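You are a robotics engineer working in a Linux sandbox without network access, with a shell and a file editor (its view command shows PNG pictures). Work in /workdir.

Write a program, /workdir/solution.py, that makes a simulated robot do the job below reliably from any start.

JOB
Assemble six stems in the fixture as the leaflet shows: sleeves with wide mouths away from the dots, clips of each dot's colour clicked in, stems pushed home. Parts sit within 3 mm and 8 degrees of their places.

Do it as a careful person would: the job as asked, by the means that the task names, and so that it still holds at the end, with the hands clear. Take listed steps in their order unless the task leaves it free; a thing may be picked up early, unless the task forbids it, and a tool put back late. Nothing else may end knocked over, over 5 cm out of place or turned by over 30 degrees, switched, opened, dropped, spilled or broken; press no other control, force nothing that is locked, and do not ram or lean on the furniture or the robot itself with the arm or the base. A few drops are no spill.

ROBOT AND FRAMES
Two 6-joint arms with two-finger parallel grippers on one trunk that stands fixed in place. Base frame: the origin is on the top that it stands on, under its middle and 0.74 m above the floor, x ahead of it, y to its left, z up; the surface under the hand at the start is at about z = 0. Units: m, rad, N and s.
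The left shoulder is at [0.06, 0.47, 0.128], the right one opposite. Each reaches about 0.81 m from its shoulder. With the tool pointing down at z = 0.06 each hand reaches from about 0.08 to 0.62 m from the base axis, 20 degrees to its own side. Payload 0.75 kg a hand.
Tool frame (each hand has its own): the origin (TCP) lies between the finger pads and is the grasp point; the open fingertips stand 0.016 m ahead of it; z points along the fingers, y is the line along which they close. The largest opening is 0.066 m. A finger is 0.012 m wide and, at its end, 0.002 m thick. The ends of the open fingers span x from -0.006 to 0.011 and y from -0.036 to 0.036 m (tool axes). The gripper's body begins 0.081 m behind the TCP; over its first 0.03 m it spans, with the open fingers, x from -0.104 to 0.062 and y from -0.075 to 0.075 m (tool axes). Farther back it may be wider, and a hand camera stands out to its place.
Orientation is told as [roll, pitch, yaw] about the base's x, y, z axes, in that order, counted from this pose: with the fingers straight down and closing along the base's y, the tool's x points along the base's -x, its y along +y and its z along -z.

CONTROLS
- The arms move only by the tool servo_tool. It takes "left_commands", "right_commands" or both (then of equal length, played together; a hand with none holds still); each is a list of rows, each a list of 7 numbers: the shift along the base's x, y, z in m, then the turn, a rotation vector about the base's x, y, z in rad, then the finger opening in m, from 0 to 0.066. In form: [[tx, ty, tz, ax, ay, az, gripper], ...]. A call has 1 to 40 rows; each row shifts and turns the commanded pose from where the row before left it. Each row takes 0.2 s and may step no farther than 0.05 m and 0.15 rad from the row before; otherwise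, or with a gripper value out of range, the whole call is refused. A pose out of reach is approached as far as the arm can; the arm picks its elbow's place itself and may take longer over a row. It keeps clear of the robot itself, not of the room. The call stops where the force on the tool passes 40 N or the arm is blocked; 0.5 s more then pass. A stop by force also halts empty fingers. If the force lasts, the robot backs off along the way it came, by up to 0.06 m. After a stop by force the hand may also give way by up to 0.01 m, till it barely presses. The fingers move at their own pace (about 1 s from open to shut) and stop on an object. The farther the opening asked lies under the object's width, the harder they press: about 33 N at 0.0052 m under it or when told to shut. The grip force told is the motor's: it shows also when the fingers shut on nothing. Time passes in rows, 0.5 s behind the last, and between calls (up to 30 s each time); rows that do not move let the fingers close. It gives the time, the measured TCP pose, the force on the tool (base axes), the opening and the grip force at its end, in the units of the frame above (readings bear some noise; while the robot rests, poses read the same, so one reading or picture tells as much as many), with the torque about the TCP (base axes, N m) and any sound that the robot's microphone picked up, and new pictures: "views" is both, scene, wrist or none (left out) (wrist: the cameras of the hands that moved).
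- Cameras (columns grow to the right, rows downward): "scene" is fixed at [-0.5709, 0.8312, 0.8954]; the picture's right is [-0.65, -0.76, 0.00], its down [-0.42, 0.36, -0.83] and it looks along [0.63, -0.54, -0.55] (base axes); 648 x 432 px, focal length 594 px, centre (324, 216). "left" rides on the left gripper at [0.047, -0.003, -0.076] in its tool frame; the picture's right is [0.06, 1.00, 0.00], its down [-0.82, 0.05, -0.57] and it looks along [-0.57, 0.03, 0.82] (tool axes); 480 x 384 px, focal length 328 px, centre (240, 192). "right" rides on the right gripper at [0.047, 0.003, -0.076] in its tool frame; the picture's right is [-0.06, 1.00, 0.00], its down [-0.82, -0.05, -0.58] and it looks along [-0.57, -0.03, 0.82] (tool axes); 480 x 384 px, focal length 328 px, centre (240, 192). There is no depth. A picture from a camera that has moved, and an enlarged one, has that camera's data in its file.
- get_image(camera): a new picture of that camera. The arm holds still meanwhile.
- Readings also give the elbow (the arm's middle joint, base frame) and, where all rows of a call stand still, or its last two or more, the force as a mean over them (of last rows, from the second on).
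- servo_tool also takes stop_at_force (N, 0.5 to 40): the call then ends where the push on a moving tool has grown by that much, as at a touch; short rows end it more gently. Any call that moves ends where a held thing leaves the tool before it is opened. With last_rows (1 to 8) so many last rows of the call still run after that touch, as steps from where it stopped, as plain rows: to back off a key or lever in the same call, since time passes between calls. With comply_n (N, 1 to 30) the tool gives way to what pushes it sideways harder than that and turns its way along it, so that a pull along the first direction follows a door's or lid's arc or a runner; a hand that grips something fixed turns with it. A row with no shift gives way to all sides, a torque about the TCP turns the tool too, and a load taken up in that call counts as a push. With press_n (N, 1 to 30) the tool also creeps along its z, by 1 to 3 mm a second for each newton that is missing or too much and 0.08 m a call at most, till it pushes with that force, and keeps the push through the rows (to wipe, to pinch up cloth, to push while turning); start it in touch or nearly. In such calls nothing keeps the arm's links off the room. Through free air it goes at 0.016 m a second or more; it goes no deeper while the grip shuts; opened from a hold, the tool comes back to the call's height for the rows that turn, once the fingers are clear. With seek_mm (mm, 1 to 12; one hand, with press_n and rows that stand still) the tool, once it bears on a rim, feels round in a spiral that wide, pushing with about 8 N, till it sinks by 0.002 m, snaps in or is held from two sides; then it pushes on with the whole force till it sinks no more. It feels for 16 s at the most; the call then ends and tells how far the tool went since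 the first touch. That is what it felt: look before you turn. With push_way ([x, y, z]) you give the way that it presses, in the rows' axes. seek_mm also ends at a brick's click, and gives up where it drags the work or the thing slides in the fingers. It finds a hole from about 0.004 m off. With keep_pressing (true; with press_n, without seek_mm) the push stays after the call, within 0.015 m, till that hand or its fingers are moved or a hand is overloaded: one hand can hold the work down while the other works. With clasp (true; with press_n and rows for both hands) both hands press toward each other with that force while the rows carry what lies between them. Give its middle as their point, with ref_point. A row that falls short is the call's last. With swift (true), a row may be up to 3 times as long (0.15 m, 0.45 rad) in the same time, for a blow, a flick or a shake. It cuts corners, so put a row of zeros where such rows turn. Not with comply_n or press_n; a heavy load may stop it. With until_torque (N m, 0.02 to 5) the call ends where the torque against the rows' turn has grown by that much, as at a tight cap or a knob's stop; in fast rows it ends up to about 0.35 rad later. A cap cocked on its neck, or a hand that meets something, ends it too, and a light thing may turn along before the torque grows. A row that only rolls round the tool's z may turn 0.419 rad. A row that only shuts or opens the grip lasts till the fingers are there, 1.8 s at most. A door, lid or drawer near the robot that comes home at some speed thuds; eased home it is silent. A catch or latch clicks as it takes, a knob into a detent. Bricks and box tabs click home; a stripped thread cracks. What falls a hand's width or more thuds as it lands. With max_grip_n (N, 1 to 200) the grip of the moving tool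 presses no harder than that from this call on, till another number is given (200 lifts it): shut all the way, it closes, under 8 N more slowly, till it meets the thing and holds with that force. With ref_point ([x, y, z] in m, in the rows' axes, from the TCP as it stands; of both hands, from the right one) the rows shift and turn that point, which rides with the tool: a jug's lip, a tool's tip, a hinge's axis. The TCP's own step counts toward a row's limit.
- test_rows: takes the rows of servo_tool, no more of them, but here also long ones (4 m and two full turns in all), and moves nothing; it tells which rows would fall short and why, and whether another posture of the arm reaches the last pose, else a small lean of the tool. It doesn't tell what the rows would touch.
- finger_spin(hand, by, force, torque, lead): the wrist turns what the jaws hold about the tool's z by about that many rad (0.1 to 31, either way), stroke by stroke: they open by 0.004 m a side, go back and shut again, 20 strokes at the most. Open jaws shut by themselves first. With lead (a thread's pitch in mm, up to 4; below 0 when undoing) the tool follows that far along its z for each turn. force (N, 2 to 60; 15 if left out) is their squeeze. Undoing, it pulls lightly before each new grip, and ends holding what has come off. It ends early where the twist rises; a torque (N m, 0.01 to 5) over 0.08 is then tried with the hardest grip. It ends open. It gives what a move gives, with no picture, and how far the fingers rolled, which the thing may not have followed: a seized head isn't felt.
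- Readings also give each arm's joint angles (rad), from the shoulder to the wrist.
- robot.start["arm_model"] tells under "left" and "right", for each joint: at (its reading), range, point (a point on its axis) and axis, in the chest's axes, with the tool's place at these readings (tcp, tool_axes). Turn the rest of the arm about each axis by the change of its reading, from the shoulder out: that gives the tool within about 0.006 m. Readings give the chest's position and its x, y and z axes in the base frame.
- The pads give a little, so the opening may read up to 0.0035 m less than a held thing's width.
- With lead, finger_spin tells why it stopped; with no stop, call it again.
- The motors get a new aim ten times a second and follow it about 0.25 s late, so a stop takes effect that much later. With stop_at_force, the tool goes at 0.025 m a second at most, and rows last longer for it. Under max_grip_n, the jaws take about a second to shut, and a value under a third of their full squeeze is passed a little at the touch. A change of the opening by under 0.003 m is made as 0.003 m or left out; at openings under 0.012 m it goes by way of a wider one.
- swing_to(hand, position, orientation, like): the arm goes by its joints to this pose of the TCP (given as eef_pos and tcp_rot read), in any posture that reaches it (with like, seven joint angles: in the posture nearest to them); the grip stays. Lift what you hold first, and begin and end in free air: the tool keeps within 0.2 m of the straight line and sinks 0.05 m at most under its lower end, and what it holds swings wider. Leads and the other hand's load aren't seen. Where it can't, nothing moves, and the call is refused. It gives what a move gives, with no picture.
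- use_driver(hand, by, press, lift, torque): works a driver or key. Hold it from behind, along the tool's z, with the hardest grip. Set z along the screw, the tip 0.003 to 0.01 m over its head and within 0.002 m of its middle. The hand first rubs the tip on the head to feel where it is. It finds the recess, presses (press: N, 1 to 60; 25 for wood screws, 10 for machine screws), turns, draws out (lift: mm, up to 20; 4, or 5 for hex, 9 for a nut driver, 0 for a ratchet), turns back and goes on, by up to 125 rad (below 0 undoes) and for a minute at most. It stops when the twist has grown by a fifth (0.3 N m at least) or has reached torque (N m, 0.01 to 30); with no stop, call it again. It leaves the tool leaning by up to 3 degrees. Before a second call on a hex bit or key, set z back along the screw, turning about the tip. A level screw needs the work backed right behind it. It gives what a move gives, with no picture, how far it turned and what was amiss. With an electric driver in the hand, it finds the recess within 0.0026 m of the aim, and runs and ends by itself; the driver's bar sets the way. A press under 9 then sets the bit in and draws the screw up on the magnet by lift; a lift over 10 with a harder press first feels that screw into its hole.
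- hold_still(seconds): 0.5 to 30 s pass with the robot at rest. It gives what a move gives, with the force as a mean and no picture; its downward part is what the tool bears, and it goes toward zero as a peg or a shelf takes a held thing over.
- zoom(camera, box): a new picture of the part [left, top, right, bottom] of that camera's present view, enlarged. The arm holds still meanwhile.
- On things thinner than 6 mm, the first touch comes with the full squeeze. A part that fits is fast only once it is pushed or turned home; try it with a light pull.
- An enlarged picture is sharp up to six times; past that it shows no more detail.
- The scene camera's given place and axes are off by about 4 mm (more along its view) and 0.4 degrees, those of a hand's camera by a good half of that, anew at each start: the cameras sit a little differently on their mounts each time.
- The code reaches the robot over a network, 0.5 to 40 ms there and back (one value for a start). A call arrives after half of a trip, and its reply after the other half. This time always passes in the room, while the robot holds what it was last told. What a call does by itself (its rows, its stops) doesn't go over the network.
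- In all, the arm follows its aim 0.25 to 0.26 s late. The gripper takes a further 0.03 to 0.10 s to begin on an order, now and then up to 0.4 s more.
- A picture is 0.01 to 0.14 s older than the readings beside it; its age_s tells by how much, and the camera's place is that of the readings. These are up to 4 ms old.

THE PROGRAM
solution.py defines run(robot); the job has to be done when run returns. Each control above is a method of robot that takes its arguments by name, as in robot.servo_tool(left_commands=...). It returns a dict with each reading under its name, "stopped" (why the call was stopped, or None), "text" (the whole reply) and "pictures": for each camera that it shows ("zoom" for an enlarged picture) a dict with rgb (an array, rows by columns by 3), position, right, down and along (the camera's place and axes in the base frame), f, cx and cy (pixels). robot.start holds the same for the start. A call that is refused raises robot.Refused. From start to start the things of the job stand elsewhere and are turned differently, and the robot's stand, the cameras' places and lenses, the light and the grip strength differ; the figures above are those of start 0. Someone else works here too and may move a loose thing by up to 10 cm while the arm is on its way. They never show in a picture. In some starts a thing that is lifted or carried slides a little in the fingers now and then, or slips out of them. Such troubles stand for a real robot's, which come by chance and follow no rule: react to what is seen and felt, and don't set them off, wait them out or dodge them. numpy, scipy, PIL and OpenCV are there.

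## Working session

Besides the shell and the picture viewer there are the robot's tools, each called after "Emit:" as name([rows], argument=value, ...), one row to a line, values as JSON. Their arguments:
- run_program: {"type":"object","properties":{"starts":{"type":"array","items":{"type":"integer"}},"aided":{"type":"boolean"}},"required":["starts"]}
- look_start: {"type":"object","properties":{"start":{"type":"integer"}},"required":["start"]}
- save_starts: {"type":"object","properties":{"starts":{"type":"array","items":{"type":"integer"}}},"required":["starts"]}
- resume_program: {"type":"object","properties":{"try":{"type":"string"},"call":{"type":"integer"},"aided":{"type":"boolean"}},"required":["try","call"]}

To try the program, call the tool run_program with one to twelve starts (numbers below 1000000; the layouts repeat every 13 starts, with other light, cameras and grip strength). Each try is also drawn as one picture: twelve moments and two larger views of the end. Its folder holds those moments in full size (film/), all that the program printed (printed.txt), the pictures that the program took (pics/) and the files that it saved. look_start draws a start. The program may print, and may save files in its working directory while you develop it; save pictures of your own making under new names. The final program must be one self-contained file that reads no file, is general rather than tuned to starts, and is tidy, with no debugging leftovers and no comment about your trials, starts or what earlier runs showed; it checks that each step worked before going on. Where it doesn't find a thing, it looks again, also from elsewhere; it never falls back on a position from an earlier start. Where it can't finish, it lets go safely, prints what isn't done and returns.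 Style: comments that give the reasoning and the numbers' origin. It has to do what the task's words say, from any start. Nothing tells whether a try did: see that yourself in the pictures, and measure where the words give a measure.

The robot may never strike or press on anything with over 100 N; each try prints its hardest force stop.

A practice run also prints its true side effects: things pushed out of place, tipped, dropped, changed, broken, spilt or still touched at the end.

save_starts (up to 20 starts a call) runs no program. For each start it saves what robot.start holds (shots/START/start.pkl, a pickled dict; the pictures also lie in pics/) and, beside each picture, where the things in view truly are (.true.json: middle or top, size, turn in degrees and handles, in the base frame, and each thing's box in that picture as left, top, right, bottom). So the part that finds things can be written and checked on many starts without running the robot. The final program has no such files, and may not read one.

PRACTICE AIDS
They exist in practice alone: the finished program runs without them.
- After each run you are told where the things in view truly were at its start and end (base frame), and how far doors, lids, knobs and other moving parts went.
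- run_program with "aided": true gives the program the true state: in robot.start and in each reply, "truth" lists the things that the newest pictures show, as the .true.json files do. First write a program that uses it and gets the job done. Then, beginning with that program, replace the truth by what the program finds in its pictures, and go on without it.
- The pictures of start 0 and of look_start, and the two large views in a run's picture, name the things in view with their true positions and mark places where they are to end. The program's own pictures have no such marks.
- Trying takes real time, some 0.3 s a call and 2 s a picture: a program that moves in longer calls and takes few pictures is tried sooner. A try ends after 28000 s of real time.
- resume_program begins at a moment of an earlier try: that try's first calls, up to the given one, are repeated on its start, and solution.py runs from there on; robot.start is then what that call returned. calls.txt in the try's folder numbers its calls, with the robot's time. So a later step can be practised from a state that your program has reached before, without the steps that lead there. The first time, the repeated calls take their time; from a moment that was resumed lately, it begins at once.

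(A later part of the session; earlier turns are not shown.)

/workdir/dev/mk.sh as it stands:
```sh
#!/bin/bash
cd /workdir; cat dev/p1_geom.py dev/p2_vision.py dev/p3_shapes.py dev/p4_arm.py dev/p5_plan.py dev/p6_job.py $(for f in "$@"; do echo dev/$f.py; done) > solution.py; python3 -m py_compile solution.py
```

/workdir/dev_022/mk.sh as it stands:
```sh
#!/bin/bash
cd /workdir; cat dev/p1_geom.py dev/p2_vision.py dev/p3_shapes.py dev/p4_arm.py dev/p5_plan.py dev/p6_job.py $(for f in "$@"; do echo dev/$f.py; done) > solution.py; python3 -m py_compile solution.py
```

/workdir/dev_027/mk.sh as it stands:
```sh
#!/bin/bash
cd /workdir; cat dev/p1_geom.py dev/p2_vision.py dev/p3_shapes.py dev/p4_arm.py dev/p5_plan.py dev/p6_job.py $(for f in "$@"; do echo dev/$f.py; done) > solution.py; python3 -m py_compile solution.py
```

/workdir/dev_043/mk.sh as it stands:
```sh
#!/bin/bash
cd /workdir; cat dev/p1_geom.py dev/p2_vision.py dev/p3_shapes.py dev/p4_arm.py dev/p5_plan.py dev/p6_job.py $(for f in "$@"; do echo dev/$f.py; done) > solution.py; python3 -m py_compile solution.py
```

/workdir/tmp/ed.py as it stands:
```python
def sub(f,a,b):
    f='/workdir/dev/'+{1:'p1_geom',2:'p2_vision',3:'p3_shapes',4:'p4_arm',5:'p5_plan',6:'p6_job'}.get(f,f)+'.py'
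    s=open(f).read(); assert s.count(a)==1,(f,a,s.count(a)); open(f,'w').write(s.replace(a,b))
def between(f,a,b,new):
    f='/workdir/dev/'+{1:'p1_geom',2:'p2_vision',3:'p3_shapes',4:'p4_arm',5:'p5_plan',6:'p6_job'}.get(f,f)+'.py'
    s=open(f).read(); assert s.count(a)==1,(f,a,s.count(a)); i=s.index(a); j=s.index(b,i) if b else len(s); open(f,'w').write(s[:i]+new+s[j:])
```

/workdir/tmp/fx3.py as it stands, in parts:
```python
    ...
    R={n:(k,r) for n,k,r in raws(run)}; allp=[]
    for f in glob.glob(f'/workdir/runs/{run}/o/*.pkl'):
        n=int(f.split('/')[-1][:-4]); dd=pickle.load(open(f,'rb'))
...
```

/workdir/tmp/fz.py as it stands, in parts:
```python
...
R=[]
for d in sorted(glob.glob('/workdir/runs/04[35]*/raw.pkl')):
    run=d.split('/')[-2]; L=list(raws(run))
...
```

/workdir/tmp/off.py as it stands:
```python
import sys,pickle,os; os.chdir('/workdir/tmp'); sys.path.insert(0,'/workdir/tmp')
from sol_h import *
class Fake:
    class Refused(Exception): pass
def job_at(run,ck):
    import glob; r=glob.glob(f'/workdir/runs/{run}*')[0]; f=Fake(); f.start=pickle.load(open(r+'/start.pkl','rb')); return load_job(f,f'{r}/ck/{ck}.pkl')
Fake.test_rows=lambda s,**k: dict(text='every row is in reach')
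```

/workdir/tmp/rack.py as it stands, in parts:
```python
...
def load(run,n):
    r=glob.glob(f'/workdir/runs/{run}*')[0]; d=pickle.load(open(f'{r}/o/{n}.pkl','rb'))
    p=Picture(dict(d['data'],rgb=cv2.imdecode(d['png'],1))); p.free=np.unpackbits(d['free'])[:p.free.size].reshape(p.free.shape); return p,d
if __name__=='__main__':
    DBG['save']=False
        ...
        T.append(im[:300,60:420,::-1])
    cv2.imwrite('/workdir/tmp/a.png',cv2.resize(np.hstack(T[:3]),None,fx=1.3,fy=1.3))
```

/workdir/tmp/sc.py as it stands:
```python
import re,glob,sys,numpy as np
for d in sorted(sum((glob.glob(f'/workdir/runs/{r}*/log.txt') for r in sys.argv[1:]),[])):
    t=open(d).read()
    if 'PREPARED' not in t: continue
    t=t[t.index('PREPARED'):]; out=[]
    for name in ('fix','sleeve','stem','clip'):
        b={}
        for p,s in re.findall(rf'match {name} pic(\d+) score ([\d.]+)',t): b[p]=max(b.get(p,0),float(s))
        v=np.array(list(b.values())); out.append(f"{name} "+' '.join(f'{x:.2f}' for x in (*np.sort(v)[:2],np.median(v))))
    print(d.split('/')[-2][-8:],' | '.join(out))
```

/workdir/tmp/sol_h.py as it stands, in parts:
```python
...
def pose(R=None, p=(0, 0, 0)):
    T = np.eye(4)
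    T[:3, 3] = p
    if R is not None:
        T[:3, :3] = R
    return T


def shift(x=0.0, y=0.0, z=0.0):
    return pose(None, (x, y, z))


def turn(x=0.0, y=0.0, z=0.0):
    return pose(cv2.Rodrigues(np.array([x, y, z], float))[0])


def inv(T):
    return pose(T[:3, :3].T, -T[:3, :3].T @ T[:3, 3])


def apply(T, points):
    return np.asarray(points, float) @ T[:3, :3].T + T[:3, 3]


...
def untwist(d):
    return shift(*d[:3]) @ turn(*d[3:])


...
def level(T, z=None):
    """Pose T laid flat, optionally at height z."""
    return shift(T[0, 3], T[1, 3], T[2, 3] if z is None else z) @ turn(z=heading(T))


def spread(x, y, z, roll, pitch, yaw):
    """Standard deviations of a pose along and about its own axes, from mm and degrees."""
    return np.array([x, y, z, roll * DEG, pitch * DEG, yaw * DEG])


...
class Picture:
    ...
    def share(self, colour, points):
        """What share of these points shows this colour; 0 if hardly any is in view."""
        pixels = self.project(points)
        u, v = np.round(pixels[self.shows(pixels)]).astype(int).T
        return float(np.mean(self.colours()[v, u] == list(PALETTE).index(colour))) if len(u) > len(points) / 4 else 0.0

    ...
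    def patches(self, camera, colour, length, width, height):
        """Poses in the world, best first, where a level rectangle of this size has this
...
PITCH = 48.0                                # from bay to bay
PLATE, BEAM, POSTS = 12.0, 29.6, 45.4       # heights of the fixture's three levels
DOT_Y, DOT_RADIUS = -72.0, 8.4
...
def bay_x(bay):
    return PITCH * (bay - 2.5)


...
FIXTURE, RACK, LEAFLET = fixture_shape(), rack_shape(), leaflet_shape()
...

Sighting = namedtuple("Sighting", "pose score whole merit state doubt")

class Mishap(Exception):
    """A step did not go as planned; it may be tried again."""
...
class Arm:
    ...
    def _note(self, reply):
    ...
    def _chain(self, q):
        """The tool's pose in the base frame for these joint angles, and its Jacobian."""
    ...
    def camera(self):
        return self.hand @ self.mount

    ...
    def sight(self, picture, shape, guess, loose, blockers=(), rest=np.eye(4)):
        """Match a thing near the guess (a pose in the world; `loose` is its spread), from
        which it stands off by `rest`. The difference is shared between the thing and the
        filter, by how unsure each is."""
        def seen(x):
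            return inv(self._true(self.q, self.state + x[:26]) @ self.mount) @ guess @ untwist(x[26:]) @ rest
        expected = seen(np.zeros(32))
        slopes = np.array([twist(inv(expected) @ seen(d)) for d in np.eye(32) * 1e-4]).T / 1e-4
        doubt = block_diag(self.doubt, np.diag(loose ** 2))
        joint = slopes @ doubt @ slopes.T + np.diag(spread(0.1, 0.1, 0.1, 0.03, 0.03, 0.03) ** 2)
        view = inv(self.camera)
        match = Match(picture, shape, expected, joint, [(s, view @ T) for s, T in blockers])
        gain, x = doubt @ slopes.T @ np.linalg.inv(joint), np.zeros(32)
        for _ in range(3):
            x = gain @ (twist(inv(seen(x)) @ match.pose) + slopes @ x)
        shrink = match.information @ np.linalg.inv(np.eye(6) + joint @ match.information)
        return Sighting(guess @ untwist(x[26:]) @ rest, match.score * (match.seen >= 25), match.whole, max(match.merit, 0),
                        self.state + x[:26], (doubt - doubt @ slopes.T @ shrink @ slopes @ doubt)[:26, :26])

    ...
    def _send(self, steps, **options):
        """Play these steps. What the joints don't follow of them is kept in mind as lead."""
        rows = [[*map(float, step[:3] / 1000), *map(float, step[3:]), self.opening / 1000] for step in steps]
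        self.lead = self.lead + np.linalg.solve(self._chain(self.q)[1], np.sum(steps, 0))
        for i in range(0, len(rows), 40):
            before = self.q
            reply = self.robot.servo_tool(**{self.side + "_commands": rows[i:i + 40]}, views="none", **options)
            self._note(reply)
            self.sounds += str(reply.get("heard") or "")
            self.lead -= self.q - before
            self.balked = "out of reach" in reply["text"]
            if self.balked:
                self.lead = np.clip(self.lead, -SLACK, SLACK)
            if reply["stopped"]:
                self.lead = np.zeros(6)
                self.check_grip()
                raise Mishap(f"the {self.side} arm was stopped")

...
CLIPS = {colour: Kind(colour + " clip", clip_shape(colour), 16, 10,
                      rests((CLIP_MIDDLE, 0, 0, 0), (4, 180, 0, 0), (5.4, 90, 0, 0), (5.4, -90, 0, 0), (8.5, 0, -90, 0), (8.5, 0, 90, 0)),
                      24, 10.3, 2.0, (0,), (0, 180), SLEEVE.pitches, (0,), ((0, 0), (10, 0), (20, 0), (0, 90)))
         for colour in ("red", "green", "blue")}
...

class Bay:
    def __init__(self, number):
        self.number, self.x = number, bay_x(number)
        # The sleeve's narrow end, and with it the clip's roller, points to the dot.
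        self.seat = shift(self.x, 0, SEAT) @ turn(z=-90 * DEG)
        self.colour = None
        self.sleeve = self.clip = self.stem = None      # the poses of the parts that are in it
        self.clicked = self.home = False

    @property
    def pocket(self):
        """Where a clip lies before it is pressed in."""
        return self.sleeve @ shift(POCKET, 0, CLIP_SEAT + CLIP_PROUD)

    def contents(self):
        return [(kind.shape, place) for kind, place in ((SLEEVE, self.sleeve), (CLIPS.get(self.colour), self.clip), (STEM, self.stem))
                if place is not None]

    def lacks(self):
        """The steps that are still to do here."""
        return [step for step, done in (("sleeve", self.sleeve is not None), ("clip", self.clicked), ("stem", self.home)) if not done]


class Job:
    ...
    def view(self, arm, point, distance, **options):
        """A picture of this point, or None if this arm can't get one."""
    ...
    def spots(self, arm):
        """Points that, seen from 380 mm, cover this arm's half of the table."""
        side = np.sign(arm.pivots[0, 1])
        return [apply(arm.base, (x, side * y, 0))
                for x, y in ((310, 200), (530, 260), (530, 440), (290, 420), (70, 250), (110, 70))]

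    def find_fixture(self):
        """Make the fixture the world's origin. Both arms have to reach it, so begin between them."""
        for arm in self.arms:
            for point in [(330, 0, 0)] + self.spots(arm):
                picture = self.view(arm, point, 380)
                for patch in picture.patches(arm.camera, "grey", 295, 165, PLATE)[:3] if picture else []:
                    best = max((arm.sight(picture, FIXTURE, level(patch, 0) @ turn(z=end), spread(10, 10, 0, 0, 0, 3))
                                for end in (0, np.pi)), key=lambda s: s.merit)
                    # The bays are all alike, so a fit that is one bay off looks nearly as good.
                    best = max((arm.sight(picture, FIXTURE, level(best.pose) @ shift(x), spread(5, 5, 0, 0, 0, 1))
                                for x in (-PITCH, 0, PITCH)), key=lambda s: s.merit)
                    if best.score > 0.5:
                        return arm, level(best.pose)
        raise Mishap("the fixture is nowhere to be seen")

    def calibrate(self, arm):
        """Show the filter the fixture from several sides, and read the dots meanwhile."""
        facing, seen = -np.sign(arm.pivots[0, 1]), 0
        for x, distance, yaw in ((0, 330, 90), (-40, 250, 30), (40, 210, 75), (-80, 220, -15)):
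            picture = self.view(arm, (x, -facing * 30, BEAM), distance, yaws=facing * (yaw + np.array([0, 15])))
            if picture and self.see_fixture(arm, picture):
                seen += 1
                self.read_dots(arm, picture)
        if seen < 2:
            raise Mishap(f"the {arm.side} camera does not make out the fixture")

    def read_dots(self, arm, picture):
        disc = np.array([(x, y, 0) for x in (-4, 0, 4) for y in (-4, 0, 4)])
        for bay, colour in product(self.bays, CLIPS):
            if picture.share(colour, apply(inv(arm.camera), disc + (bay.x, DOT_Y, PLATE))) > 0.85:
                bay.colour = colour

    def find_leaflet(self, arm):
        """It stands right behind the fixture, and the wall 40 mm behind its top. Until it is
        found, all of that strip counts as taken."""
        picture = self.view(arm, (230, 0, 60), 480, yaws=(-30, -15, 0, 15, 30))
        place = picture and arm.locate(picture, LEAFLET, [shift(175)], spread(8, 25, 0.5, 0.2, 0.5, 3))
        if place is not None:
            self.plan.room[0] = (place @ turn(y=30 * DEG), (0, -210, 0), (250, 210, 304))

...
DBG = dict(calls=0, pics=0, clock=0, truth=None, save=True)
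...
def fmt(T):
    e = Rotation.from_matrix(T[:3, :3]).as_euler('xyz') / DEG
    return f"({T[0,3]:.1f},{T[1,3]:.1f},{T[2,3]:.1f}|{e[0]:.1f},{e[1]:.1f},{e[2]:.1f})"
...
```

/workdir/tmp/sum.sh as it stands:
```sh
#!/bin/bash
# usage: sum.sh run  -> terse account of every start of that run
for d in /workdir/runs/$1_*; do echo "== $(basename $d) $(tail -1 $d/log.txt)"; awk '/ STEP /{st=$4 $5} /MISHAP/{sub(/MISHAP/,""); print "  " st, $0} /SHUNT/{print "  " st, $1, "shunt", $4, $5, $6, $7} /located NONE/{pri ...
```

```bash
cd /workdir && python3 - <<'E'
import sys; sys.path.insert(0,'/workdir/tmp')
from ed import *
sub(4,'Sighting = namedtuple("Sighting", "pose score whole merit state doubt")','Sighting = namedtuple("Sighting", "pose in_camera score whole merit state doubt")')
sub(4,'''        return Sighting(guess @ untwist(x[26:]) @ rest, match.score * (match.seen >= 25), match.whole, max(match.merit, 0),
                        self.state + x[:26], (doubt - doubt @ slopes.T @ shrink @ slopes @ doubt)[:26, :26])''',
'''        return Sighting(guess @ untwist(x[26:]) @ rest, match.pose, match.score * (match.seen >= 25), match.whole,
                        max(match.merit, 0), self.state + x[:26], (doubt - doubt @ slopes.T @ shrink @ slopes @ doubt)[:26, :26])''')
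sub(4,'''        self.lead = self.lead + np.linalg.solve(self._chain(self.q)[1], np.sum(steps, 0))''',
'''        self.lead = self.lead + np.linalg.solve(self._chain(self.q)[1], sum(steps, np.zeros(6)))''')
between(6,'    def find_fixture(self):','    def calibrate(self, arm):','''    def fixture_at(self, arm, picture, patch):
        """The pose of the fixture that shows as this patch, or None. Its edges fit nearly as well
        the other way round or one bay off, so the true fit has to show more dots than those."""
        def rank(sighting):
            return len(read_dots(picture, sighting.in_camera)), sighting.merit

        rough = max((arm.sight(picture, FIXTURE, level(patch, 0) @ turn(z=end), spread(10, 10, 0, 0, 0, 5))
                     for end in (0, np.pi)), key=rank)
        _, second, best = sorted((arm.sight(picture, FIXTURE, level(rough.pose) @ shift(x), spread(5, 5, 0, 0, 0, 1))
                                  for x in (-PITCH, 0, PITCH)), key=rank)
        return level(best.pose) if best.score > 0.5 and rank(best)[0] > max(rank(second)[0], 2) else None

    def find_fixture(self):
        """The arm that finds the fixture, and its pose. Both arms have to reach it, so begin between them."""
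        for arm in self.arms:
            for point in [(330, 0, 0), (270, 0, 0), (390, 0, 0)] + self.spots(arm):
                picture = self.view(arm, point, 380)
                for patch in picture.patches(arm.camera, "grey", 295, 165, PLATE)[:2] if picture else []:
                    place = self.fixture_at(arm, picture, patch)
                    if place is not None:
                        return arm, place
        raise Mishap("the fixture is nowhere to be seen")

''')
sub(6,'''                self.read_dots(arm, picture)
''','''                for number, colour in read_dots(picture, inv(arm.camera)).items():
                    self.bays[number].colour = colour
''')
between(6,'    def read_dots(self, arm, picture):','    def find_leaflet(self, arm):','')
sub(6,'''

class Bay:
''','''

def read_dots(picture, fixture):
    """By bay, the colours of the dots that show if the fixture has this pose in the camera."""
    disc = np.array([(x, y, 0) for x in (-4, 0, 4) for y in (-4, 0, 4)])
    return {number: colour for number, colour in product(range(6), CLIPS)
            if picture.share(colour, apply(fixture, disc + (bay_x(number), DOT_Y, PLATE))) > 0.85}


class Bay:
''')
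E
grep -n "Sighting(" dev/*.py; dev/mk.sh hooks; cp solution.py tmp/sol_h.py
cat > tmp/fx.py <<'E'
from off import *
from rack import load
import glob, sol_h
DBG['save']=False
def one(r):
    f=Fake(); f.start=pickle.load(open(r+'/start.pkl','rb'))
    n=sorted(int(os.path.basename(x)[:-4]) for x in glob.glob(r+'/o/*.pkl'))[2]
    p,d=load(os.path.basename(r),n); j=Job(f); a=j.arms[0]; a.mount=d['arm']['mount']
    raw=open(r+'/raw.pkl','rb')
    while True:
        try: c,k,rep=pickle.load(raw)
        except EOFError: break
        if c>=n: break
        a._note(rep)
    return j,a,p,d
if __name__=='__main__':
    rd=sol_h.read_dots
    for r in sorted(sum((glob.glob('/workdir/runs/'+x) for x in sys.argv[1:]),[])):
        j,a,p,d=one(r)
        ps=p.patches(a.camera,'grey',295,165,PLATE)
        T=j.fixture_at(a,p,ps[0])
        print(r[-3:], fmt(ps[0]), 'NONE' if T is None else fmt(T), [(round(float(m['score']),2),int(m['merit']),len(rd(p,m['pose']))) for m in p.ms],flush=True)
E
time python3 tmp/fx.py '049*'
```

```text
dev/p4_arm.py:195:        return Sighting(guess @ untwist(x[26:]) @ rest, match.pose, match.score * (match.seen >= 25), match.whole,
138 (317.2,-7.8,12.0|0.0,0.0,0.0) NONE [(0.81, 694, 5), (0.74, 573, 0), (0.73, 559, 5), (0.81, 696, 5), (0.72, 548, 4)]
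140 (368.7,5.5,12.0|0.0,0.0,11.2) NONE [(0.83, 756, 5), (0.75, 620, 0), (0.74, 600, 5), (0.83, 770, 5), (0.75, 566, 4)]
141 (321.8,-9.1,12.0|0.0,0.0,11.2) (311.8,1.3,0.0|0.0,0.0,2.0) [(0.79, 647, 6), (0.71, 518, 0), (0.67, 468, 5), (0.79, 663, 6), (0.71, 535, 5)]
142 (329.2,-20.2,12.0|0.0,0.0,11.2) NONE [(0.79, 619, 5), (0.71, 511, 0), (0.71, 515, 5), (0.79, 657, 5), (0.79, 620, 5)]
143 (373.8,2.0,12.0|0.0,0.0,11.2) NONE [(0.83, 675, 4), (0.74, 553, 0), (0.72, 555, 4), (0.83, 697, 4), (0.78, 551, 4)]
144 (351.7,-14.7,12.0|0.0,0.0,0.0) NONE [(0.82, 708, 4), (0.74, 583, 0), (0.74, 578, 4), (0.82, 717, 4), (0.82, 662, 4)]
145 (309.3,-4.2,12.0|0.0,0.0,0.0) NONE [(0.81, 698, 6), (0.72, 544, 0), (0.7, 495, 5), (0.81, 698, 6), (0.8, 626, 6)]
146 (354.0,-3.6,12.0|0.0,0.0,0.0) NONE [(0.79, 669, 5), (0.71, 546, 0), (0.72, 541, 5), (0.79, 671, 5), (0.79, 613, 5)]
147 (326.7,8.9,12.0|0.0,0.0,0.0) (313.4,1.2,0.0|0.0,0.0,-0.9) [(0.82, 707, 6), (0.73, 556, 0), (0.71, 518, 5), (0.82, 715, 6), (0.72, 581, 5)]
148 (330.9,-20.8,12.0|0.0,0.0,0.0) NONE [(0.8, 671, 5), (0.72, 540, 0), (0.7, 515, 5), (0.8, 680, 5), (0.8, 597, 5)]
149 (279.2,20.7,12.0|0.0,0.0,0.0) (290.4,7.7,0.0|0.0,0.0,5.1) [(0.82, 628, 6), (0.72, 471, 0), (0.7, 436, 5), (0.82, 642, 6), (0.71, 537, 5)]
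150 (298.8,-0.2,12.0|0.0,0.0,0.0) (308.0,0.2,0.0|0.0,0.0,-0.7) [(0.86, 784, 6), (0.77, 618, 0), (0.75, 569, 5), (0.86, 787, 6), (0.78, 658, 5)]
real	1m37.915s
user	1m37.172s
sys	0m0.122s
```

```bash
cd /workdir && python3 - <<'E'
import sys; sys.path.insert(0,'/workdir/tmp')
from ed import *
between(6,'    def fixture_at(self, arm, picture, patch):','    def find_fixture(self):','''    def fixture_at(self, arm, picture, patch):
        """The pose of the fixture that shows as this patch, or None. Its edges fit nearly as well
        the other way round, which the dots rule out, or one bay off, so that is tried too."""
        def merit(sighting):
            return sighting.merit * (len(read_dots(picture, sighting.in_camera)) >= 3)

        best = max((arm.sight(picture, FIXTURE, level(patch, 0) @ turn(z=end), spread(10, 10, 0, 0, 0, 5))
                    for end in (0, np.pi)), key=merit)
        best = max((arm.sight(picture, FIXTURE, level(best.pose) @ shift(x), spread(5, 5, 0, 0, 0, 1))
                    for x in (-PITCH, 0, PITCH)), key=merit)
        return level(best.pose) if best.score > 0.5 and merit(best) else None

''')
E
dev/mk.sh hooks; cp solution.py tmp/sol_h.py; time python3 tmp/fx.py '045*' '049_start14[35]' '043*' | cut -c1-200
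```

```text
113 (365.6,-27.4,12.0|0.0,0.0,0.0) (374.2,-8.9,0.0|0.0,0.0,-2.3) [(0.78, 606, 4), (0.71, 511, 0), (0.67, 476, 4), (0.78, 616, 4), (0.78, 560, 4)]
114 (365.3,8.5,12.0|0.0,0.0,11.2) (356.7,8.7,0.0|0.0,0.0,3.1) [(0.81, 703, 5), (0.73, 577, 0), (0.73, 568, 5), (0.81, 715, 5), (0.73, 516, 4)]
115 (323.8,-5.6,12.0|0.0,0.0,11.2) (312.3,1.9,0.0|0.0,0.0,1.9) [(0.8, 668, 5), (0.72, 541, 0), (0.69, 503, 5), (0.8, 684, 5), (0.73, 541, 4)]
116 (330.9,-21.1,12.0|0.0,0.0,11.2) (351.0,6.6,0.0|0.0,0.0,6.9) [(0.7, 473, 5), (0.64, 395, 0), (0.62, 393, 5), (0.7, 504, 5), (0.7, 475, 5)]
117 (391.7,3.7,12.0|0.0,0.0,11.2) (370.0,3.0,0.0|0.0,0.0,-0.4) [(0.82, 668, 5), (0.52, 256, 0), (0.82, 669, 5), (0.82, 705, 5), (0.74, 504, 4)]
118 (354.1,-14.5,12.0|0.0,0.0,0.0) (365.3,-1.8,0.0|0.0,0.0,-0.1) [(0.84, 767, 5), (0.76, 629, 0), (0.74, 603, 5), (0.84, 775, 5), (0.84, 715, 5)]
119 (308.3,-2.3,12.0|0.0,0.0,0.0) (310.3,1.2,0.0|0.0,0.0,0.6) [(0.81, 701, 6), (0.72, 548, 0), (0.69, 490, 5), (0.8, 701, 6), (0.8, 631, 6)]
120 (349.9,-2.0,12.0|0.0,0.0,0.0) (359.4,2.0,0.0|0.0,0.0,1.4) [(0.77, 611, 4), (0.7, 510, 0), (0.7, 510, 4), (0.77, 615, 4), (0.77, 563, 4)]
121 (329.2,7.9,12.0|0.0,0.0,0.0) (315.0,1.1,0.0|0.0,0.0,-1.2) [(0.86, 795, 6), (0.77, 621, 0), (0.75, 580, 5), (0.86, 805, 6), (0.77, 652, 5)]
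122 (330.3,-19.7,12.0|0.0,0.0,0.0) (325.7,-5.6,0.0|0.0,0.0,-3.4) [(0.78, 615, 5), (0.7, 501, 0), (0.68, 485, 5), (0.78, 622, 5), (0.7, 473, 4)]
123 (277.0,20.1,12.0|0.0,0.0,0.0) (289.3,8.2,0.0|0.0,0.0,5.2) [(0.82, 623, 6), (0.73, 474, 0), (0.71, 433, 5), (0.82, 635, 6), (0.71, 530, 5)]
125 (321.2,-7.4,12.0|0.0,0.0,0.0) (319.6,-1.5,0.0|0.0,0.0,-1.3) [(0.83, 740, 5), (0.74, 597, 0), (0.75, 603, 5), (0.83, 741, 5), (0.75, 575, 4)]
126 (365.6,-24.5,12.0|0.0,0.0,0.0) (373.7,-6.8,0.0|0.0,0.0,-2.2) [(0.84, 675, 4), (0.76, 571, 0), (0.72, 539, 4), (0.84, 686, 4), (0.83, 622, 4)]
127 (370.4,7.0,12.0|0.0,0.0,11.2) (359.6,7.7,0.0|0.0,0.0,2.5) [(0.85, 759, 5), (0.77, 625, 0), (0.77, 625, 5), (0.85, 774, 5), (0.77, 578, 4)]
128 (325.8,-13.1,12.0|0.0,0.0,11.2) (314.7,0.5,0.0|0.0,0.0,1.2) [(0.86, 801, 6), (0.78, 635, 0), (0.75, 598, 5), (0.86, 827, 6), (0.76, 646, 5)]
129 (332.0,-18.9,12.0|0.0,0.0,11.2) (351.4,8.7,0.0|0.0,0.0,6.8) [(0.75, 579, 5), (0.68, 476, 0), (0.67, 464, 5), (0.75, 610, 5), (0.75, 570, 5)]
130 (377.7,0.8,12.0|0.0,0.0,11.2) (363.9,5.4,0.0|0.0,0.0,0.5) [(0.8, 647, 5), (0.72, 532, 0), (0.7, 540, 5), (0.8, 672, 5), (0.72, 480, 4)]
131 (353.2,-12.6,12.0|0.0,0.0,0.0) (364.7,-0.8,0.0|0.0,0.0,0.2) [(0.79, 650, 4), (0.71, 536, 0), (0.71, 535, 4), (0.79, 659, 4), (0.79, 608, 4)]
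132 (307.7,-4.5,12.0|0.0,0.0,0.0) (310.4,1.2,0.0|0.0,0.0,0.5) [(0.86, 790, 6), (0.77, 620, 0), (0.74, 559, 5), (0.86, 792, 6), (0.77, 660, 5)]
133 (351.4,-4.8,12.0|0.0,0.0,0.0) (360.7,1.3,0.0|0.0,0.0,1.0) [(0.86, 800, 5), (0.78, 655, 0), (0.77, 639, 5), (0.86, 805, 5), (0.86, 739, 5)]
134 (328.9,7.3,12.0|0.0,0.0,0.0) (315.2,0.6,0.0|0.0,0.0,-1.1) [(0.82, 713, 6), (0.73, 555, 0), (0.72, 519, 5), (0.82, 721, 6), (0.72, 577, 5)]
135 (327.5,-19.4,12.0|0.0,0.0,0.0) (324.7,-3.3,0.0|0.0,0.0,-3.3) [(0.85, 761, 5), (0.77, 618, 0), (0.75, 597, 5), (0.85, 770, 5), (0.85, 678, 5)]
136 (274.8,15.8,12.0|0.0,0.0,0.0) (288.9,6.9,0.0|0.0,0.0,5.4) [(0.74, 512, 6), (0.57, 302, 0), (0.64, 356, 5), (0.74, 522, 6), (0.64, 426, 5)]
137 (301.5,-1.4,12.0|0.0,0.0,0.0) (309.5,-1.5,0.0|0.0,0.0,-0.9) [(0.81, 712, 6), (0.73, 561, 0), (0.71, 518, 5), (0.81, 714, 6), (0.74, 590, 5)]
143 (373.8,2.0,12.0|0.0,0.0,11.2) (361.5,6.6,0.0|0.0,0.0,0.9) [(0.83, 675, 4), (0.74, 553, 0), (0.72, 555, 4), (0.83, 697, 4), (0.78, 551, 4)]
145 (309.3,-4.2,12.0|0.0,0.0,0.0) (311.1,0.3,0.0|0.0,0.0,0.4) [(0.81, 698, 6), (0.72, 544, 0), (0.7, 495, 5), (0.81, 698, 6), (0.8, 626, 6)]
real	3m19.343s
user	3m18.532s
sys	0m0.169s
```

```bash
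cd /workdir && tmp/sum.sh 049 60 | cut -c1-220; grep -l leant runs/049*/log.txt; python3 tmp/sc.py 049 | cut -c1-200
```

```text
== 049_start138 [865 1269s] END real 1411s
  sleeve0 [75 none 0.15
  sleeve1 [185 shunt ('sleeve', '(-191.0,-54.5,12.5|0.0,0.0,-92.0)', 'right', 5.8,
  sleeve5 [296 shunt ('sleeve', '(-329.0,-214.8,12.5|0.0,0.0,-111.4)', 'right', 17.2,
  sleeve5 [315 shunt ('sleeve', '(-23.7,-237.5,13.2|42.0,0.0,-81.2)', 'right', 4.0,
  clip2 [395 664s]  the right arm did not get there
  clip4 [462 shunt ('green clip', '(-100.9,-391.3,20.0|0.0,0.0,-87.6)', 'right',
  stem5 [770 none 0.38
  stem5 [781 1151s]  the stem is stuck
  stem5 [821 1197s]  the sleeve does not sit in its cradle
== 049_start140 [810 1185s] END real 1317s
  clip2 [329 shunt ('green clip', '(-176.7,-396.0,20.0|0.0,0.0,-81.5)', 'right',
  clip2 [331 shunt ('green clip', '(-177.8,-389.6,20.0|0.0,0.0,100.1)', 'right',
  clip2 [333 shunt ('green clip', '(-177.3,-393.7,20.0|0.0,0.0,-80.6)', 'right',
  clip3 [385 shunt ('blue clip', '(-189.5,-319.4,20.0|0.0,0.0,-81.6)', 'right',
  clip4 [436 shunt ('green clip', '(-183.2,-358.5,20.0|0.0,0.0,-81.2)', 'right',
  clip5 [491 shunt ('red clip', '(-209.9,-206.8,20.0|0.0,0.0,-80.0)', 'right',
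  stem4 [720 none 0.43
== 049_start141 [770 1100s] END real 1222s
  sleeve0 [67 shunt ('sleeve', '(-202.8,-127.3,12.5|0.0,0.0,-171.1)', 'right', 2.6,
  clip2 [361 shunt ('green clip', '(-112.1,-412.0,20.0|0.0,0.0,-88.9)', 'right',
  clip3 [409 shunt ('blue clip', '(-113.2,-299.1,20.0|0.0,0.0,-88.2)', 'right',
  clip4 [461 shunt ('green clip', '(-112.3,-374.3,20.0|0.0,0.0,-90.5)', 'right',
  stem5 [750 shunt ('stem', '(-171.4,347.2,5.5|0.0,0.0,-2.9)', 'left', 3.7,
    ~~~~~~~~~~~~~^^^^^^^^^^^^^^^^^^^^^^^^^^^^^^^^^^^^^
  File "solution.py", line 1622, in put_down
    self.let_go(arm, 30)
== 049_start142 [830 1211s] END real 1332s
  sleeve2 [207 none 0.05
  sleeve5 [282 shunt ('sleeve', '(-162.5,-440.2,12.5|0.0,0.0,-68.3)', 'right', 4.6,
  clip2 [356 shunt ('green clip', '(-197.4,-320.2,20.0|0.0,0.0,-74.9)', 'right',
  clip4 [438 shunt ('green clip', '(-207.3,-286.5,20.0|0.0,0.0,-73.6)', 'right',
  clip5 [492 shunt ('red clip', '(-240.2,-177.6,20.0|0.0,0.0,-73.9)', 'right',
  stem2 [616 none 0.42
  stem5 [753 shunt ('stem', '(-233.3,265.0,5.5|0.0,0.0,-108.7)', 'left', 3.1,
== 049_start143 [7 7s] END real 56s
   [6 7s]  the right camera does not make out the fixture
   [6 7s]  the right arm finds no free way
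   [6 7s]  the right arm finds no free way
   [6 7s]  the right arm finds no free way
== 049_start144 [857 1235s] END real 1365s
  sleeve5 [295 shunt ('sleeve', '(-291.9,-228.2,12.5|0.0,0.0,-79.1)', 'right', 3.1,
  stem5 [713 shunt ('stem', '(235.6,337.0,5.5|0.0,0.0,-114.7)', 'left', 2.1,
  stem5 [792 1120s]  the sleeve does not sit in its cradle
  stem5 [823 1186s]  the sleeve is caught on the posts
== 049_start145 [1052 1555s] END real 1548s
  stem0 [143 none 0.00
  sleeve1 [181 shunt ('sleeve', '(-240.9,-162.0,12.5|0.0,0.0,54.7)', 'right', 5.3,
  sleeve1 [203 shunt ('sleeve', '(-210.0,-147.6,13.2|-42.0,0.0,-3.7)', 'right', 1.3,
  sleeve1 [226 shunt ('sleeve', '(-224.7,-218.0,13.2|-42.0,0.0,-3.9)', 'right', 4.4,
  clip2 [398 shunt ('green clip', '(-107.5,-350.7,20.0|0.0,0.0,-91.1)', 'right',
  clip3 [493 shunt ('blue clip', '(-108.6,-314.0,20.0|0.0,0.0,-90.9)', 'right',
  clip4 [545 shunt ('green clip', '(-109.9,-390.2,20.0|0.0,0.0,-90.3)', 'right',
  clip5 [598 shunt ('red clip', '(-106.8,-239.1,20.0|0.0,0.0,-91.4)', 'right',
  stem1 [702 1069s]  the sleeve does not sit in its cradle
  stem4 [856 shunt ('stem', '(-139.4,373.1,5.5|0.0,0.0,-92.1)', 'left', 3.7,
  stem4 [932 1383s]  the sleeve does not sit in its cradle
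  stem5 [974 shunt ('stem', '(-84.1,290.3,5.5|0.0,0.0,-88.1)', 'left', 1.4,
  stem5 [1014 none 0.00
== 049_start146 [835 1212s] END real 1353s
  sleeve5 [263 shunt ('sleeve', '(270.7,-300.3,12.5|0.0,0.0,-16.6)', 'right', 4.4,
  clip2 [339 shunt ('green clip', '(-197.9,-343.2,20.0|0.0,0.0,-73.8)', 'right',
  clip3 [386 shunt ('blue clip', '(-214.7,-305.9,20.0|0.0,0.0,-70.2)', 'right',
  clip4 [436 shunt ('green clip', '(-188.0,-380.4,20.0|0.0,0.0,-71.5)', 'right',
  clip5 [485 shunt ('red clip', '(-240.4,-234.4,20.0|0.0,0.0,-70.2)', 'right',
  stem5 [754 shunt ('stem', '(-256.9,289.4,5.5|0.0,0.0,-111.9)', 'left', 6.7,
== 049_start147 [860 1251s] END real 1397s
  sleeve5 [271 shunt ('sleeve', '(-314.7,-274.8,12.5|0.0,0.0,98.5)', 'right', 15.9,
  sleeve5 [290 shunt ('sleeve', '(-40.1,-297.6,13.2|-42.0,-0.0,67.7)', 'right', 4.0,
  clip2 [365 shunt ('green clip', '(-139.5,-331.0,20.0|0.0,0.0,-92.6)', 'right',
  clip4 [487 shunt ('green clip', '(-141.5,-368.4,20.0|0.0,0.0,-92.6)', 'right',
  stem2 [639 none 0.43
  stem5 [781 shunt ('stem', '(-110.0,286.7,5.5|0.0,0.0,-91.1)', 'left', 1.7,
  stem5 [822 none 0.45
== 049_start148 [783 1124s] END real 1298s
  sleeve0 [68 shunt ('sleeve', '(-151.0,-240.5,13.2|-138.0,0.0,-100.9)', 'right', 5.3,
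  sleeve0 [71 none 0.37
  sleeve0 [77 none 0.00
  clip2 [336 shunt ('green clip', '(-160.3,-350.6,20.0|0.0,0.0,-100.6)', 'right',
  clip4 [418 shunt ('green clip', '(-153.7,-313.4,20.0|0.0,0.0,-100.7)', 'right',
  stem5 [705 shunt ('stem', '(-160.4,216.9,5.5|0.0,0.0,-61.0)', 'left', 1.4,
== 049_start149 [869 1253s] END real 1354s
  sleeve0 [73 shunt ('sleeve', '(-231.3,-12.7,12.5|0.0,0.0,-94.4)', 'left', 9.0,
  sleeve0 [115 238s]  the sleeve is caught on the posts
  sleeve0 [127 252s]  the sleeve is caught on the posts
  sleeve5 [340 shunt ('sleeve', '(-217.8,-260.6,12.5|0.0,0.0,-103.2)', 'right', 3.0,
  stem4 [703 shunt ('stem', '(-171.7,174.8,5.5|0.0,0.0,8.0)', 'left', 1.4,
  stem5 [791 shunt ('stem', '(-194.7,315.5,5.5|0.0,0.0,-147.1)', 'left', 6.7,
== 049_start150 [830 1158s] END real 1248s
  sleeve5 [287 shunt ('sleeve', '(-318.2,-238.9,12.5|0.0,0.0,74.8)', 'right', 11.8,
  sleeve5 [307 shunt ('sleeve', '(-201.9,-181.7,13.2|-42.0,0.0,-46.2)', 'right', 3.1,
  clip2 [369 shunt ('green clip', '(-124.0,-392.6,20.0|0.0,0.0,-96.7)', 'right',
  clip2 [371 shunt ('green clip', '(-124.8,-396.0,20.0|0.0,0.0,-97.4)', 'right',
  clip4 [462 shunt ('green clip', '(-119.8,-354.0,20.0|0.0,0.0,-96.5)', 'right',
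  stem5 [753 shunt ('stem', '(-101.0,327.9,5.5|0.0,0.0,-95.9)', 'left', 2.6,
start138 fix 0.66 0.67 0.79 | sleeve 0.15 0.38 0.67 | stem 0.68 0.68 0.80 | clip 0.63 0.65 0.72
start140 fix 0.62 0.66 0.78 | sleeve 0.43 0.58 0.68 | stem 0.52 0.65 0.76 | clip 0.60 0.63 0.71
start141 fix 0.49 0.67 0.78 | sleeve 0.48 0.49 0.65 | stem 0.59 0.64 0.77 | clip 0.64 0.64 0.71
start142 fix 0.64 0.65 0.73 | sleeve 0.05 0.42 0.63 | stem 0.62 0.62 0.76 | clip 0.65 0.66 0.70
start144 fix 0.74 0.74 0.80 | sleeve 0.59 0.61 0.69 | stem 0.71 0.73 0.82 | clip 0.66 0.69 0.74
start145 fix 0.64 0.68 0.73 | sleeve 0.38 0.45 0.66 | stem 0.56 0.62 0.75 | clip 0.64 0.65 0.71
start146 fix 0.72 0.73 0.81 | sleeve 0.58 0.59 0.66 | stem 0.69 0.70 0.82 | clip 0.61 0.63 0.71
start147 fix 0.68 0.73 0.82 | sleeve 0.43 0.45 0.67 | stem 0.68 0.70 0.83 | clip 0.61 0.64 0.73
start148 fix 0.62 0.62 0.75 | sleeve 0.00 0.41 0.65 | stem 0.59 0.63 0.77 | clip 0.61 0.63 0.70
start149 fix 0.69 0.72 0.80 | sleeve 0.58 0.58 0.68 | stem 0.68 0.68 0.80 | clip 0.67 0.67 0.72
start150 fix 0.71 0.73 0.81 | sleeve 0.60 0.61 0.71 | stem 0.68 0.69 0.79 | clip 0.66 0.67 0.74
```

```bash
cd /workdir && cat tmp/r.sh; tmp/r.sh 049_start145 672 703 200 | grep -v "^.*match" | head -90
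```

```text
#!/bin/bash
# usage: r.sh run from to -> moves between those calls
awk -F'[][]' -v a=$2 -v b=$3 '{split($2,x," "); if (x[1]>=a && x[1]<=b) print}' $(ls -d /workdir/runs/$1* | head -1)/log.txt | grep -v "match\|located (0.0\|TRUTH\|known" | cut -c1-${4:-150}
[672 1035s]   l 3 [-0.4 -6.2 -0.7] g0  -> [235.3 207.3  53.1] F [-3.0, 4.5, 0.1] w7.8 
[672 1035s]   go (-77.1,199.7,41.7|0.2,-28.4,-89.5) off [ 0.4  0.1 -0.6]
[673 1037s]   l 4 [-0.2 -8.   0.6] g0  -> [235.9 200.1  54.4] F [-2.1, 4.4, 0.5] w7.8 
[673 1037s]   go (-77.0,191.7,41.7|0.2,-28.4,-89.5) off [0.9 1.  0.7]
[674 1038s]   l 4 [ -0.8 -16.7  -0.5] g0  -> [234.8 182.1  54.2] F [-2.0, 4.3, 0.5] w7.8 
[674 1038s]   go (-76.8,176.3,41.7|0.2,-28.4,-89.5) off [-0.3 -1.3  0.4]
[675 1039s]   l 3 [  0.4 -14.5  -0.3] g0  -> [235.7 167.9  53.2] F [-2.0, 5.1, -0.3] w7.8 
[675 1039s]   go (-76.6,161.0,41.7|0.2,-28.4,-89.5) off [ 0.6  0.2 -0.6]
[676 1040s]   l 4 [ -0.5 -16.    0.7] g0  -> [235.5 153.1  53.6] F [-1.2, 5.1, 0.4] w7.8 
[676 1040s]   go (-76.4,145.6,41.7|0.2,-28.4,-89.5) off [ 0.3  1.4 -0.5]
[677 1042s]   l 4 [ -0.2 -16.8   0.4] g0  -> [234.  136.4  54.1] F [-2.2, 5.9, 0.2] w7.8 
[677 1042s]   go (-76.2,130.2,41.7|0.2,-28.4,-89.5) off [-1.2  0.2  0.1]
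[678 1043s]   l 3 [  1.3 -15.8  -0.2] g0  -> [236.5 119.5  53.4] F [-1.8, 4.4, -0.1] w7.8 
[678 1043s]   go (-76.0,114.8,41.7|0.2,-28.4,-89.5) off [ 1.3 -1.  -0.6]
[679 1044s]   l 3 [ -1.2 -14.6   0.6] g0  -> [234.9 106.9  52.8] F [-2.2, 5.0, 1.7] w7.8 
[679 1044s]   go (-75.8,99.5,41.7|0.2,-28.4,-89.5) off [-0.5  1.8 -1. ]
[680 1046s]   l 4 [  0.5 -17.6   1.1] g0  -> [236.7  88.7  54.2] F [-1.9, 5.5, 0.6] w7.8 
[680 1046s]   go (-75.6,84.1,41.7|0.2,-28.4,-89.5) off [ 1.4 -0.6  0.3]
[681 1047s]   l 4 [ -2.2 -14.3  -0.7] g0  -> [235.5  75.8  52.9] F [-1.9, 6.0, 1.2] w7.8 
[681 1047s]   go (-75.4,68.7,41.7|0.2,-28.4,-89.5) off [ 0.2  2.2 -1.1]
[682 1048s]   l 1 [0.9 2.  2.8] g0  -> [235.2  75.7  53.2] F [-0.2, 2.1, -1.0] w7.8 
[683 1049s]   l 1 [0. 0. 0.] g26 {'max_grip_n': 200} -> [234.7  75.1  53.3] F [0.1, 0.0, -0.5] w25.9 
[684 1050s]   l 4 [ 0.2 10.9 18.6] g26  -> [233.   81.1  70.9] F [2.9, -4.9, -2.1] w25.9 
[684 1050s]   go (-76.2,78.7,57.0|-0.0,-28.3,-89.0) off [-2.  -2.5  1.9]
[685 1051s]   l 4 [ 3.4 86.9 -1.4] g6  -> [236.5 167.1  71.5] F [2.7, -5.3, -2.6] w5.7 
[685 1051s]   go (-76.8,165.0,56.3|0.0,-20.0,-89.2) off [ 0.1 -1.   2.1]
[686 1053s]   l 6 [ -3.3 -10.5 -32.7] g6  -> [236.6 162.4  44.5] F [-1.7, 2.5, 0.0] w5.7 
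[686 1053s]   go (-76.6,155.0,33.3|0.0,-20.0,-89.2) off [ 0.6  4.5 -2.2]
[687 1054s]   l 5 [  3.1 -22.9   6.7] g6  -> [237.8 141.1  48. ] F [-1.2, 5.3, 0.0] w5.7 
[687 1054s]   go (-76.4,141.5,33.3|0.0,-20.0,-89.2) off [ 2.1 -3.1  1.3]
[688 1056s]   l 4 [-2.6 -9.6 -1.7] g6  -> [236.4 131.4  46.7] F [-3.1, 4.9, 0.6] w5.7 
[688 1056s]   go (-76.3,128.1,33.3|0.0,-20.0,-89.2) off [0.3 0.6 0.1]
[689 1057s]   l 3 [ -0.4 -14.4  -0.1] g6  -> [236.1 117.8  46.7] F [-2.3, 5.3, -0.3] w5.7 
[689 1057s]   go (-76.1,114.7,33.3|0.0,-20.0,-89.2) off [0.  0.8 0.1]
[690 1058s]   l 3 [ -0.1 -14.4  -0.1] g6  -> [235.8 102.6  46.3] F [-1.7, 5.8, 0.9] w5.7 
[690 1058s]   go (-75.9,101.2,33.3|0.0,-20.0,-89.2) off [-0.2 -0.7 -0.3]
[691 1059s]   l 4 [  0.2 -12.7   0.1] g6  -> [236.   89.7  46.1] F [-1.3, 3.1, 0.5] w5.7 
[691 1059s]   go (-75.7,87.8,33.3|0.0,-20.0,-89.2) off [-0.  -0.2 -0.4]
[692 1060s]   l 2 [-0. -2.  0.] g6  -> [236.3  88.5  45.8] F [-1.9, 6.2, 0.7] w5.7 
[692 1060s]   go (-75.8,85.6,32.9|-0.0,-20.3,-89.1) off [ 0.3  0.8 -0.3]
[693 1061s]   l 1 [ 0. -3. -0.] g6  -> [236.5  85.7  45.4] F [-2.0, 6.5, 0.6] w5.7 
[694 1062s]   l 1 [ 0. -3. -0.] g6  -> [236.6  82.7  45.4] F [-2.8, 6.4, 1.1] w5.7 
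[695 1062s]   l 1 [ 0. -3. -0.] g6  -> [236.8  81.8  45. ] F [-2.0, 8.4, 0.4] w5.7 
[696 1063s]   l 1 [ 0. -3. -0.] g6  -> [237.2  81.7  44.6] F [-4.1, 10.7, 1.5] w5.7 
[697 1064s]   l 1 [-0.1  5.5  0. ] g6  -> [237.2  81.8  44.2] F [0.4, -0.2, 2.6] w5.7 
[697 1064s]   felt (-74.6,80.0,31.1|-0.2,-19.6,-89.0)
[698 1065s]   l 3 [ -3.4 -15.    8.3] g6  -> [237.6  81.4  43.8] F [-0.7, 12.9, 4.6] w5.4 
[698 1065s]   lean [  0. -10.   0.] (-74.1,79.6,30.6|-0.0,-19.8,-88.9)
[699 1067s]   l 5 [ 4.2 39.1  6.9] g6  -> [233.6 100.7  58. ] F [2.5, -5.5, -1.9] w5.7 
[699 1067s]   go (-75.9,99.8,42.3|0.0,-20.0,-89.2) off [-2.7 -1.1  2.5]
[700 1068s]   l 4 [ 6.2 -3.7 27.1] g6  -> [238.  101.   80.3] F [0.1, -0.1, -3.9] w5.7 
[700 1068s]   go (-75.9,99.8,67.3|0.0,-20.0,-89.2) off [ 1.2 -0.9  0.2]
[701 1069s]   l 4 [ -1.3 -26.5  12.4] g66  -> [240.4  73.  100.5] F [-2.3, 6.8, -0.7] w65.9 
[701 1069s]   go (-72.7,73.2,90.0|-0.0,-20.2,-89.7) off [ 0.3 -1.7 -2.1]
[702 1069s]   located (-70.4,-0.7,43.6|11.7,-0.1,-90.0) score 0.58 hand (-72.6,71.9,87.9|0.0,-19.9,-89.5)
[702 1069s] MISHAP the sleeve does not sit in its cradle
```

```bash
cd /workdir && for s in "145 640 704" "145 900 934" "144 760 794" "138 783 823"; do set -- $s; echo "== $1"; awk -F'[][]' -v a=$2 -v b=$3 '{split($2,x," "); if (x[1]>=a && x[1]<=b) print}' runs/049_start$1/log.txt | grep -E "located \([^0]|TRUE|MISHAP|felt|lean" | cut -c1-150; awk -F'[][]' -v a=$2 -v b=$3 '{split($2,x," "); if (x[1]>=a && x[1]<=b) print}' runs/049_start$1/log.txt | grep TRUTH | python3 -c "
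import sys,re
for l in sys.stdin:
    L=eval(l[l.index('TRUTH')+6:]); print([t for t in L if t[1][2]>28 and (t[3] or abs(t[2]+90)>3)])"; done
```

```text
== 145
[644 997s]   lean [-0. -0. -4.] (117.0,1.8,61.1|1.4,14.8,-88.9)
[645 998s]   lean [-0. -0. -4.] (117.1,1.8,60.8|1.5,14.9,-89.0)
[646 999s]   lean [-0. -0. -4.] (117.0,1.8,60.6|1.5,14.8,-89.0)
[647 1000s]   lean [-0. -0. -4.] (116.6,2.0,59.9|1.5,14.6,-88.8)
[651 1010s]   located (-41.4,302.5,5.4|0.0,0.5,-91.8) score 0.84 hand (-40.4,388.4,99.1|-1.6,-26.2,-91.2)
[653 1012s]   located (-41.3,302.9,5.5|-0.0,0.5,-91.8) score 0.78 hand (-38.1,360.7,28.7|-1.2,-24.1,-91.4)
[660 1018s]   felt (-39.5,351.1,4.1|0.6,-24.0,-91.8)
[665 1026s]   located (-74.2,-0.2,42.3|3.6,-1.0,-89.3) score 0.66 hand (-67.9,69.5,78.9|-0.2,-22.2,-89.3)
[669 1032s]   located (-74.6,-0.2,42.3|3.7,-0.9,-89.2) score 0.49 hand (-76.7,220.6,41.1|0.5,-28.7,-89.7)
[697 1064s]   felt (-74.6,80.0,31.1|-0.2,-19.6,-89.0)
[698 1065s]   lean [  0. -10.   0.] (-74.1,79.6,30.6|-0.0,-19.8,-88.9)
[702 1069s]   located (-70.4,-0.7,43.6|11.7,-0.1,-90.0) score 0.58 hand (-72.6,71.9,87.9|0.0,-19.9,-89.5)
[702 1069s] MISHAP the sleeve does not sit in its cradle
[('gresle', [245, 1, 44], -90.0, 11), ('oraste', [244, -31, 41], -90.0, 34), ('blucli', [242, -2, 56], -89.0, 11)]
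== 145
[900 1346s]   located (69.8,1.5,42.5|0.7,-0.6,-90.9) score 0.45 hand (74.5,223.7,37.5|-0.5,-18.2,-91.9)
[927 1378s]   felt (73.5,80.8,32.7|-0.5,-19.4,-90.6)
[928 1379s]   lean [ -0. -10.   0.] (74.2,80.3,31.7|-0.2,-19.5,-90.7)
[932 1383s]   located (72.6,-0.1,43.8|8.9,1.8,-89.3) score 0.59 hand (73.2,73.7,89.3|-0.1,-20.2,-91.3)
[932 1383s] MISHAP the sleeve does not sit in its cradle
[('oraste', [243, -31, 40], -90.0, 45), ('gresle', [388, 1, 44], -90.0, 8), ('oraste', [389, -31, 41], -90.0, 8)]
== 144
[760 1084s]   located (120.1,-0.3,42.6|-0.5,-0.1,-90.0) score 0.75 hand (119.6,227.3,36.5|-0.1,-15.8,-90.0)
[787 1114s]   felt (125.2,80.5,30.5|-0.0,-20.1,-89.6)
[788 1116s]   lean [ -0. -10.   0.] (125.8,79.8,30.2|0.2,-20.3,-89.5)
[792 1120s]   located (120.4,-0.4,42.8|-1.8,-3.2,-88.7) score 0.64 hand (126.2,72.8,93.2|-0.2,-19.9,-90.4)
[792 1120s] MISHAP the sleeve does not sit in its cradle
[('gresle', [486, 1, 44], -89.0, 2), ('oraste', [487, -31, 43], -88.0, 2), ('redcli', [486, -1, 57], -88.0, 2)]
== 138
[785 1155s]   located (117.1,0.8,42.5|-0.4,0.2,-91.4) score 0.54 hand (124.5,54.8,83.7|-0.1,-12.1,-90.6)
[789 1160s]   located (116.9,1.0,42.3|0.1,0.1,-91.1) score 0.49 hand (122.7,223.1,34.4|-0.6,-11.8,-91.4)
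[816 1192s]   felt (121.1,80.7,31.2|-0.4,-19.4,-90.9)
[817 1193s]   lean [ -0. -10.   0.] (121.8,80.3,30.4|-0.3,-19.6,-90.7)
[821 1197s]   located (121.1,-0.3,43.4|8.1,-0.3,-90.0) score 0.68 hand (120.2,74.7,89.0|0.1,-19.8,-91.6)
[821 1197s] MISHAP the sleeve does not sit in its cradle
[('oraste', [436, -31, 41], -90.0, 7), ('gresle', [436, 1, 43], -90.0, 7), ('redcli', [434, -2, 56], -90.0, 7)]
```

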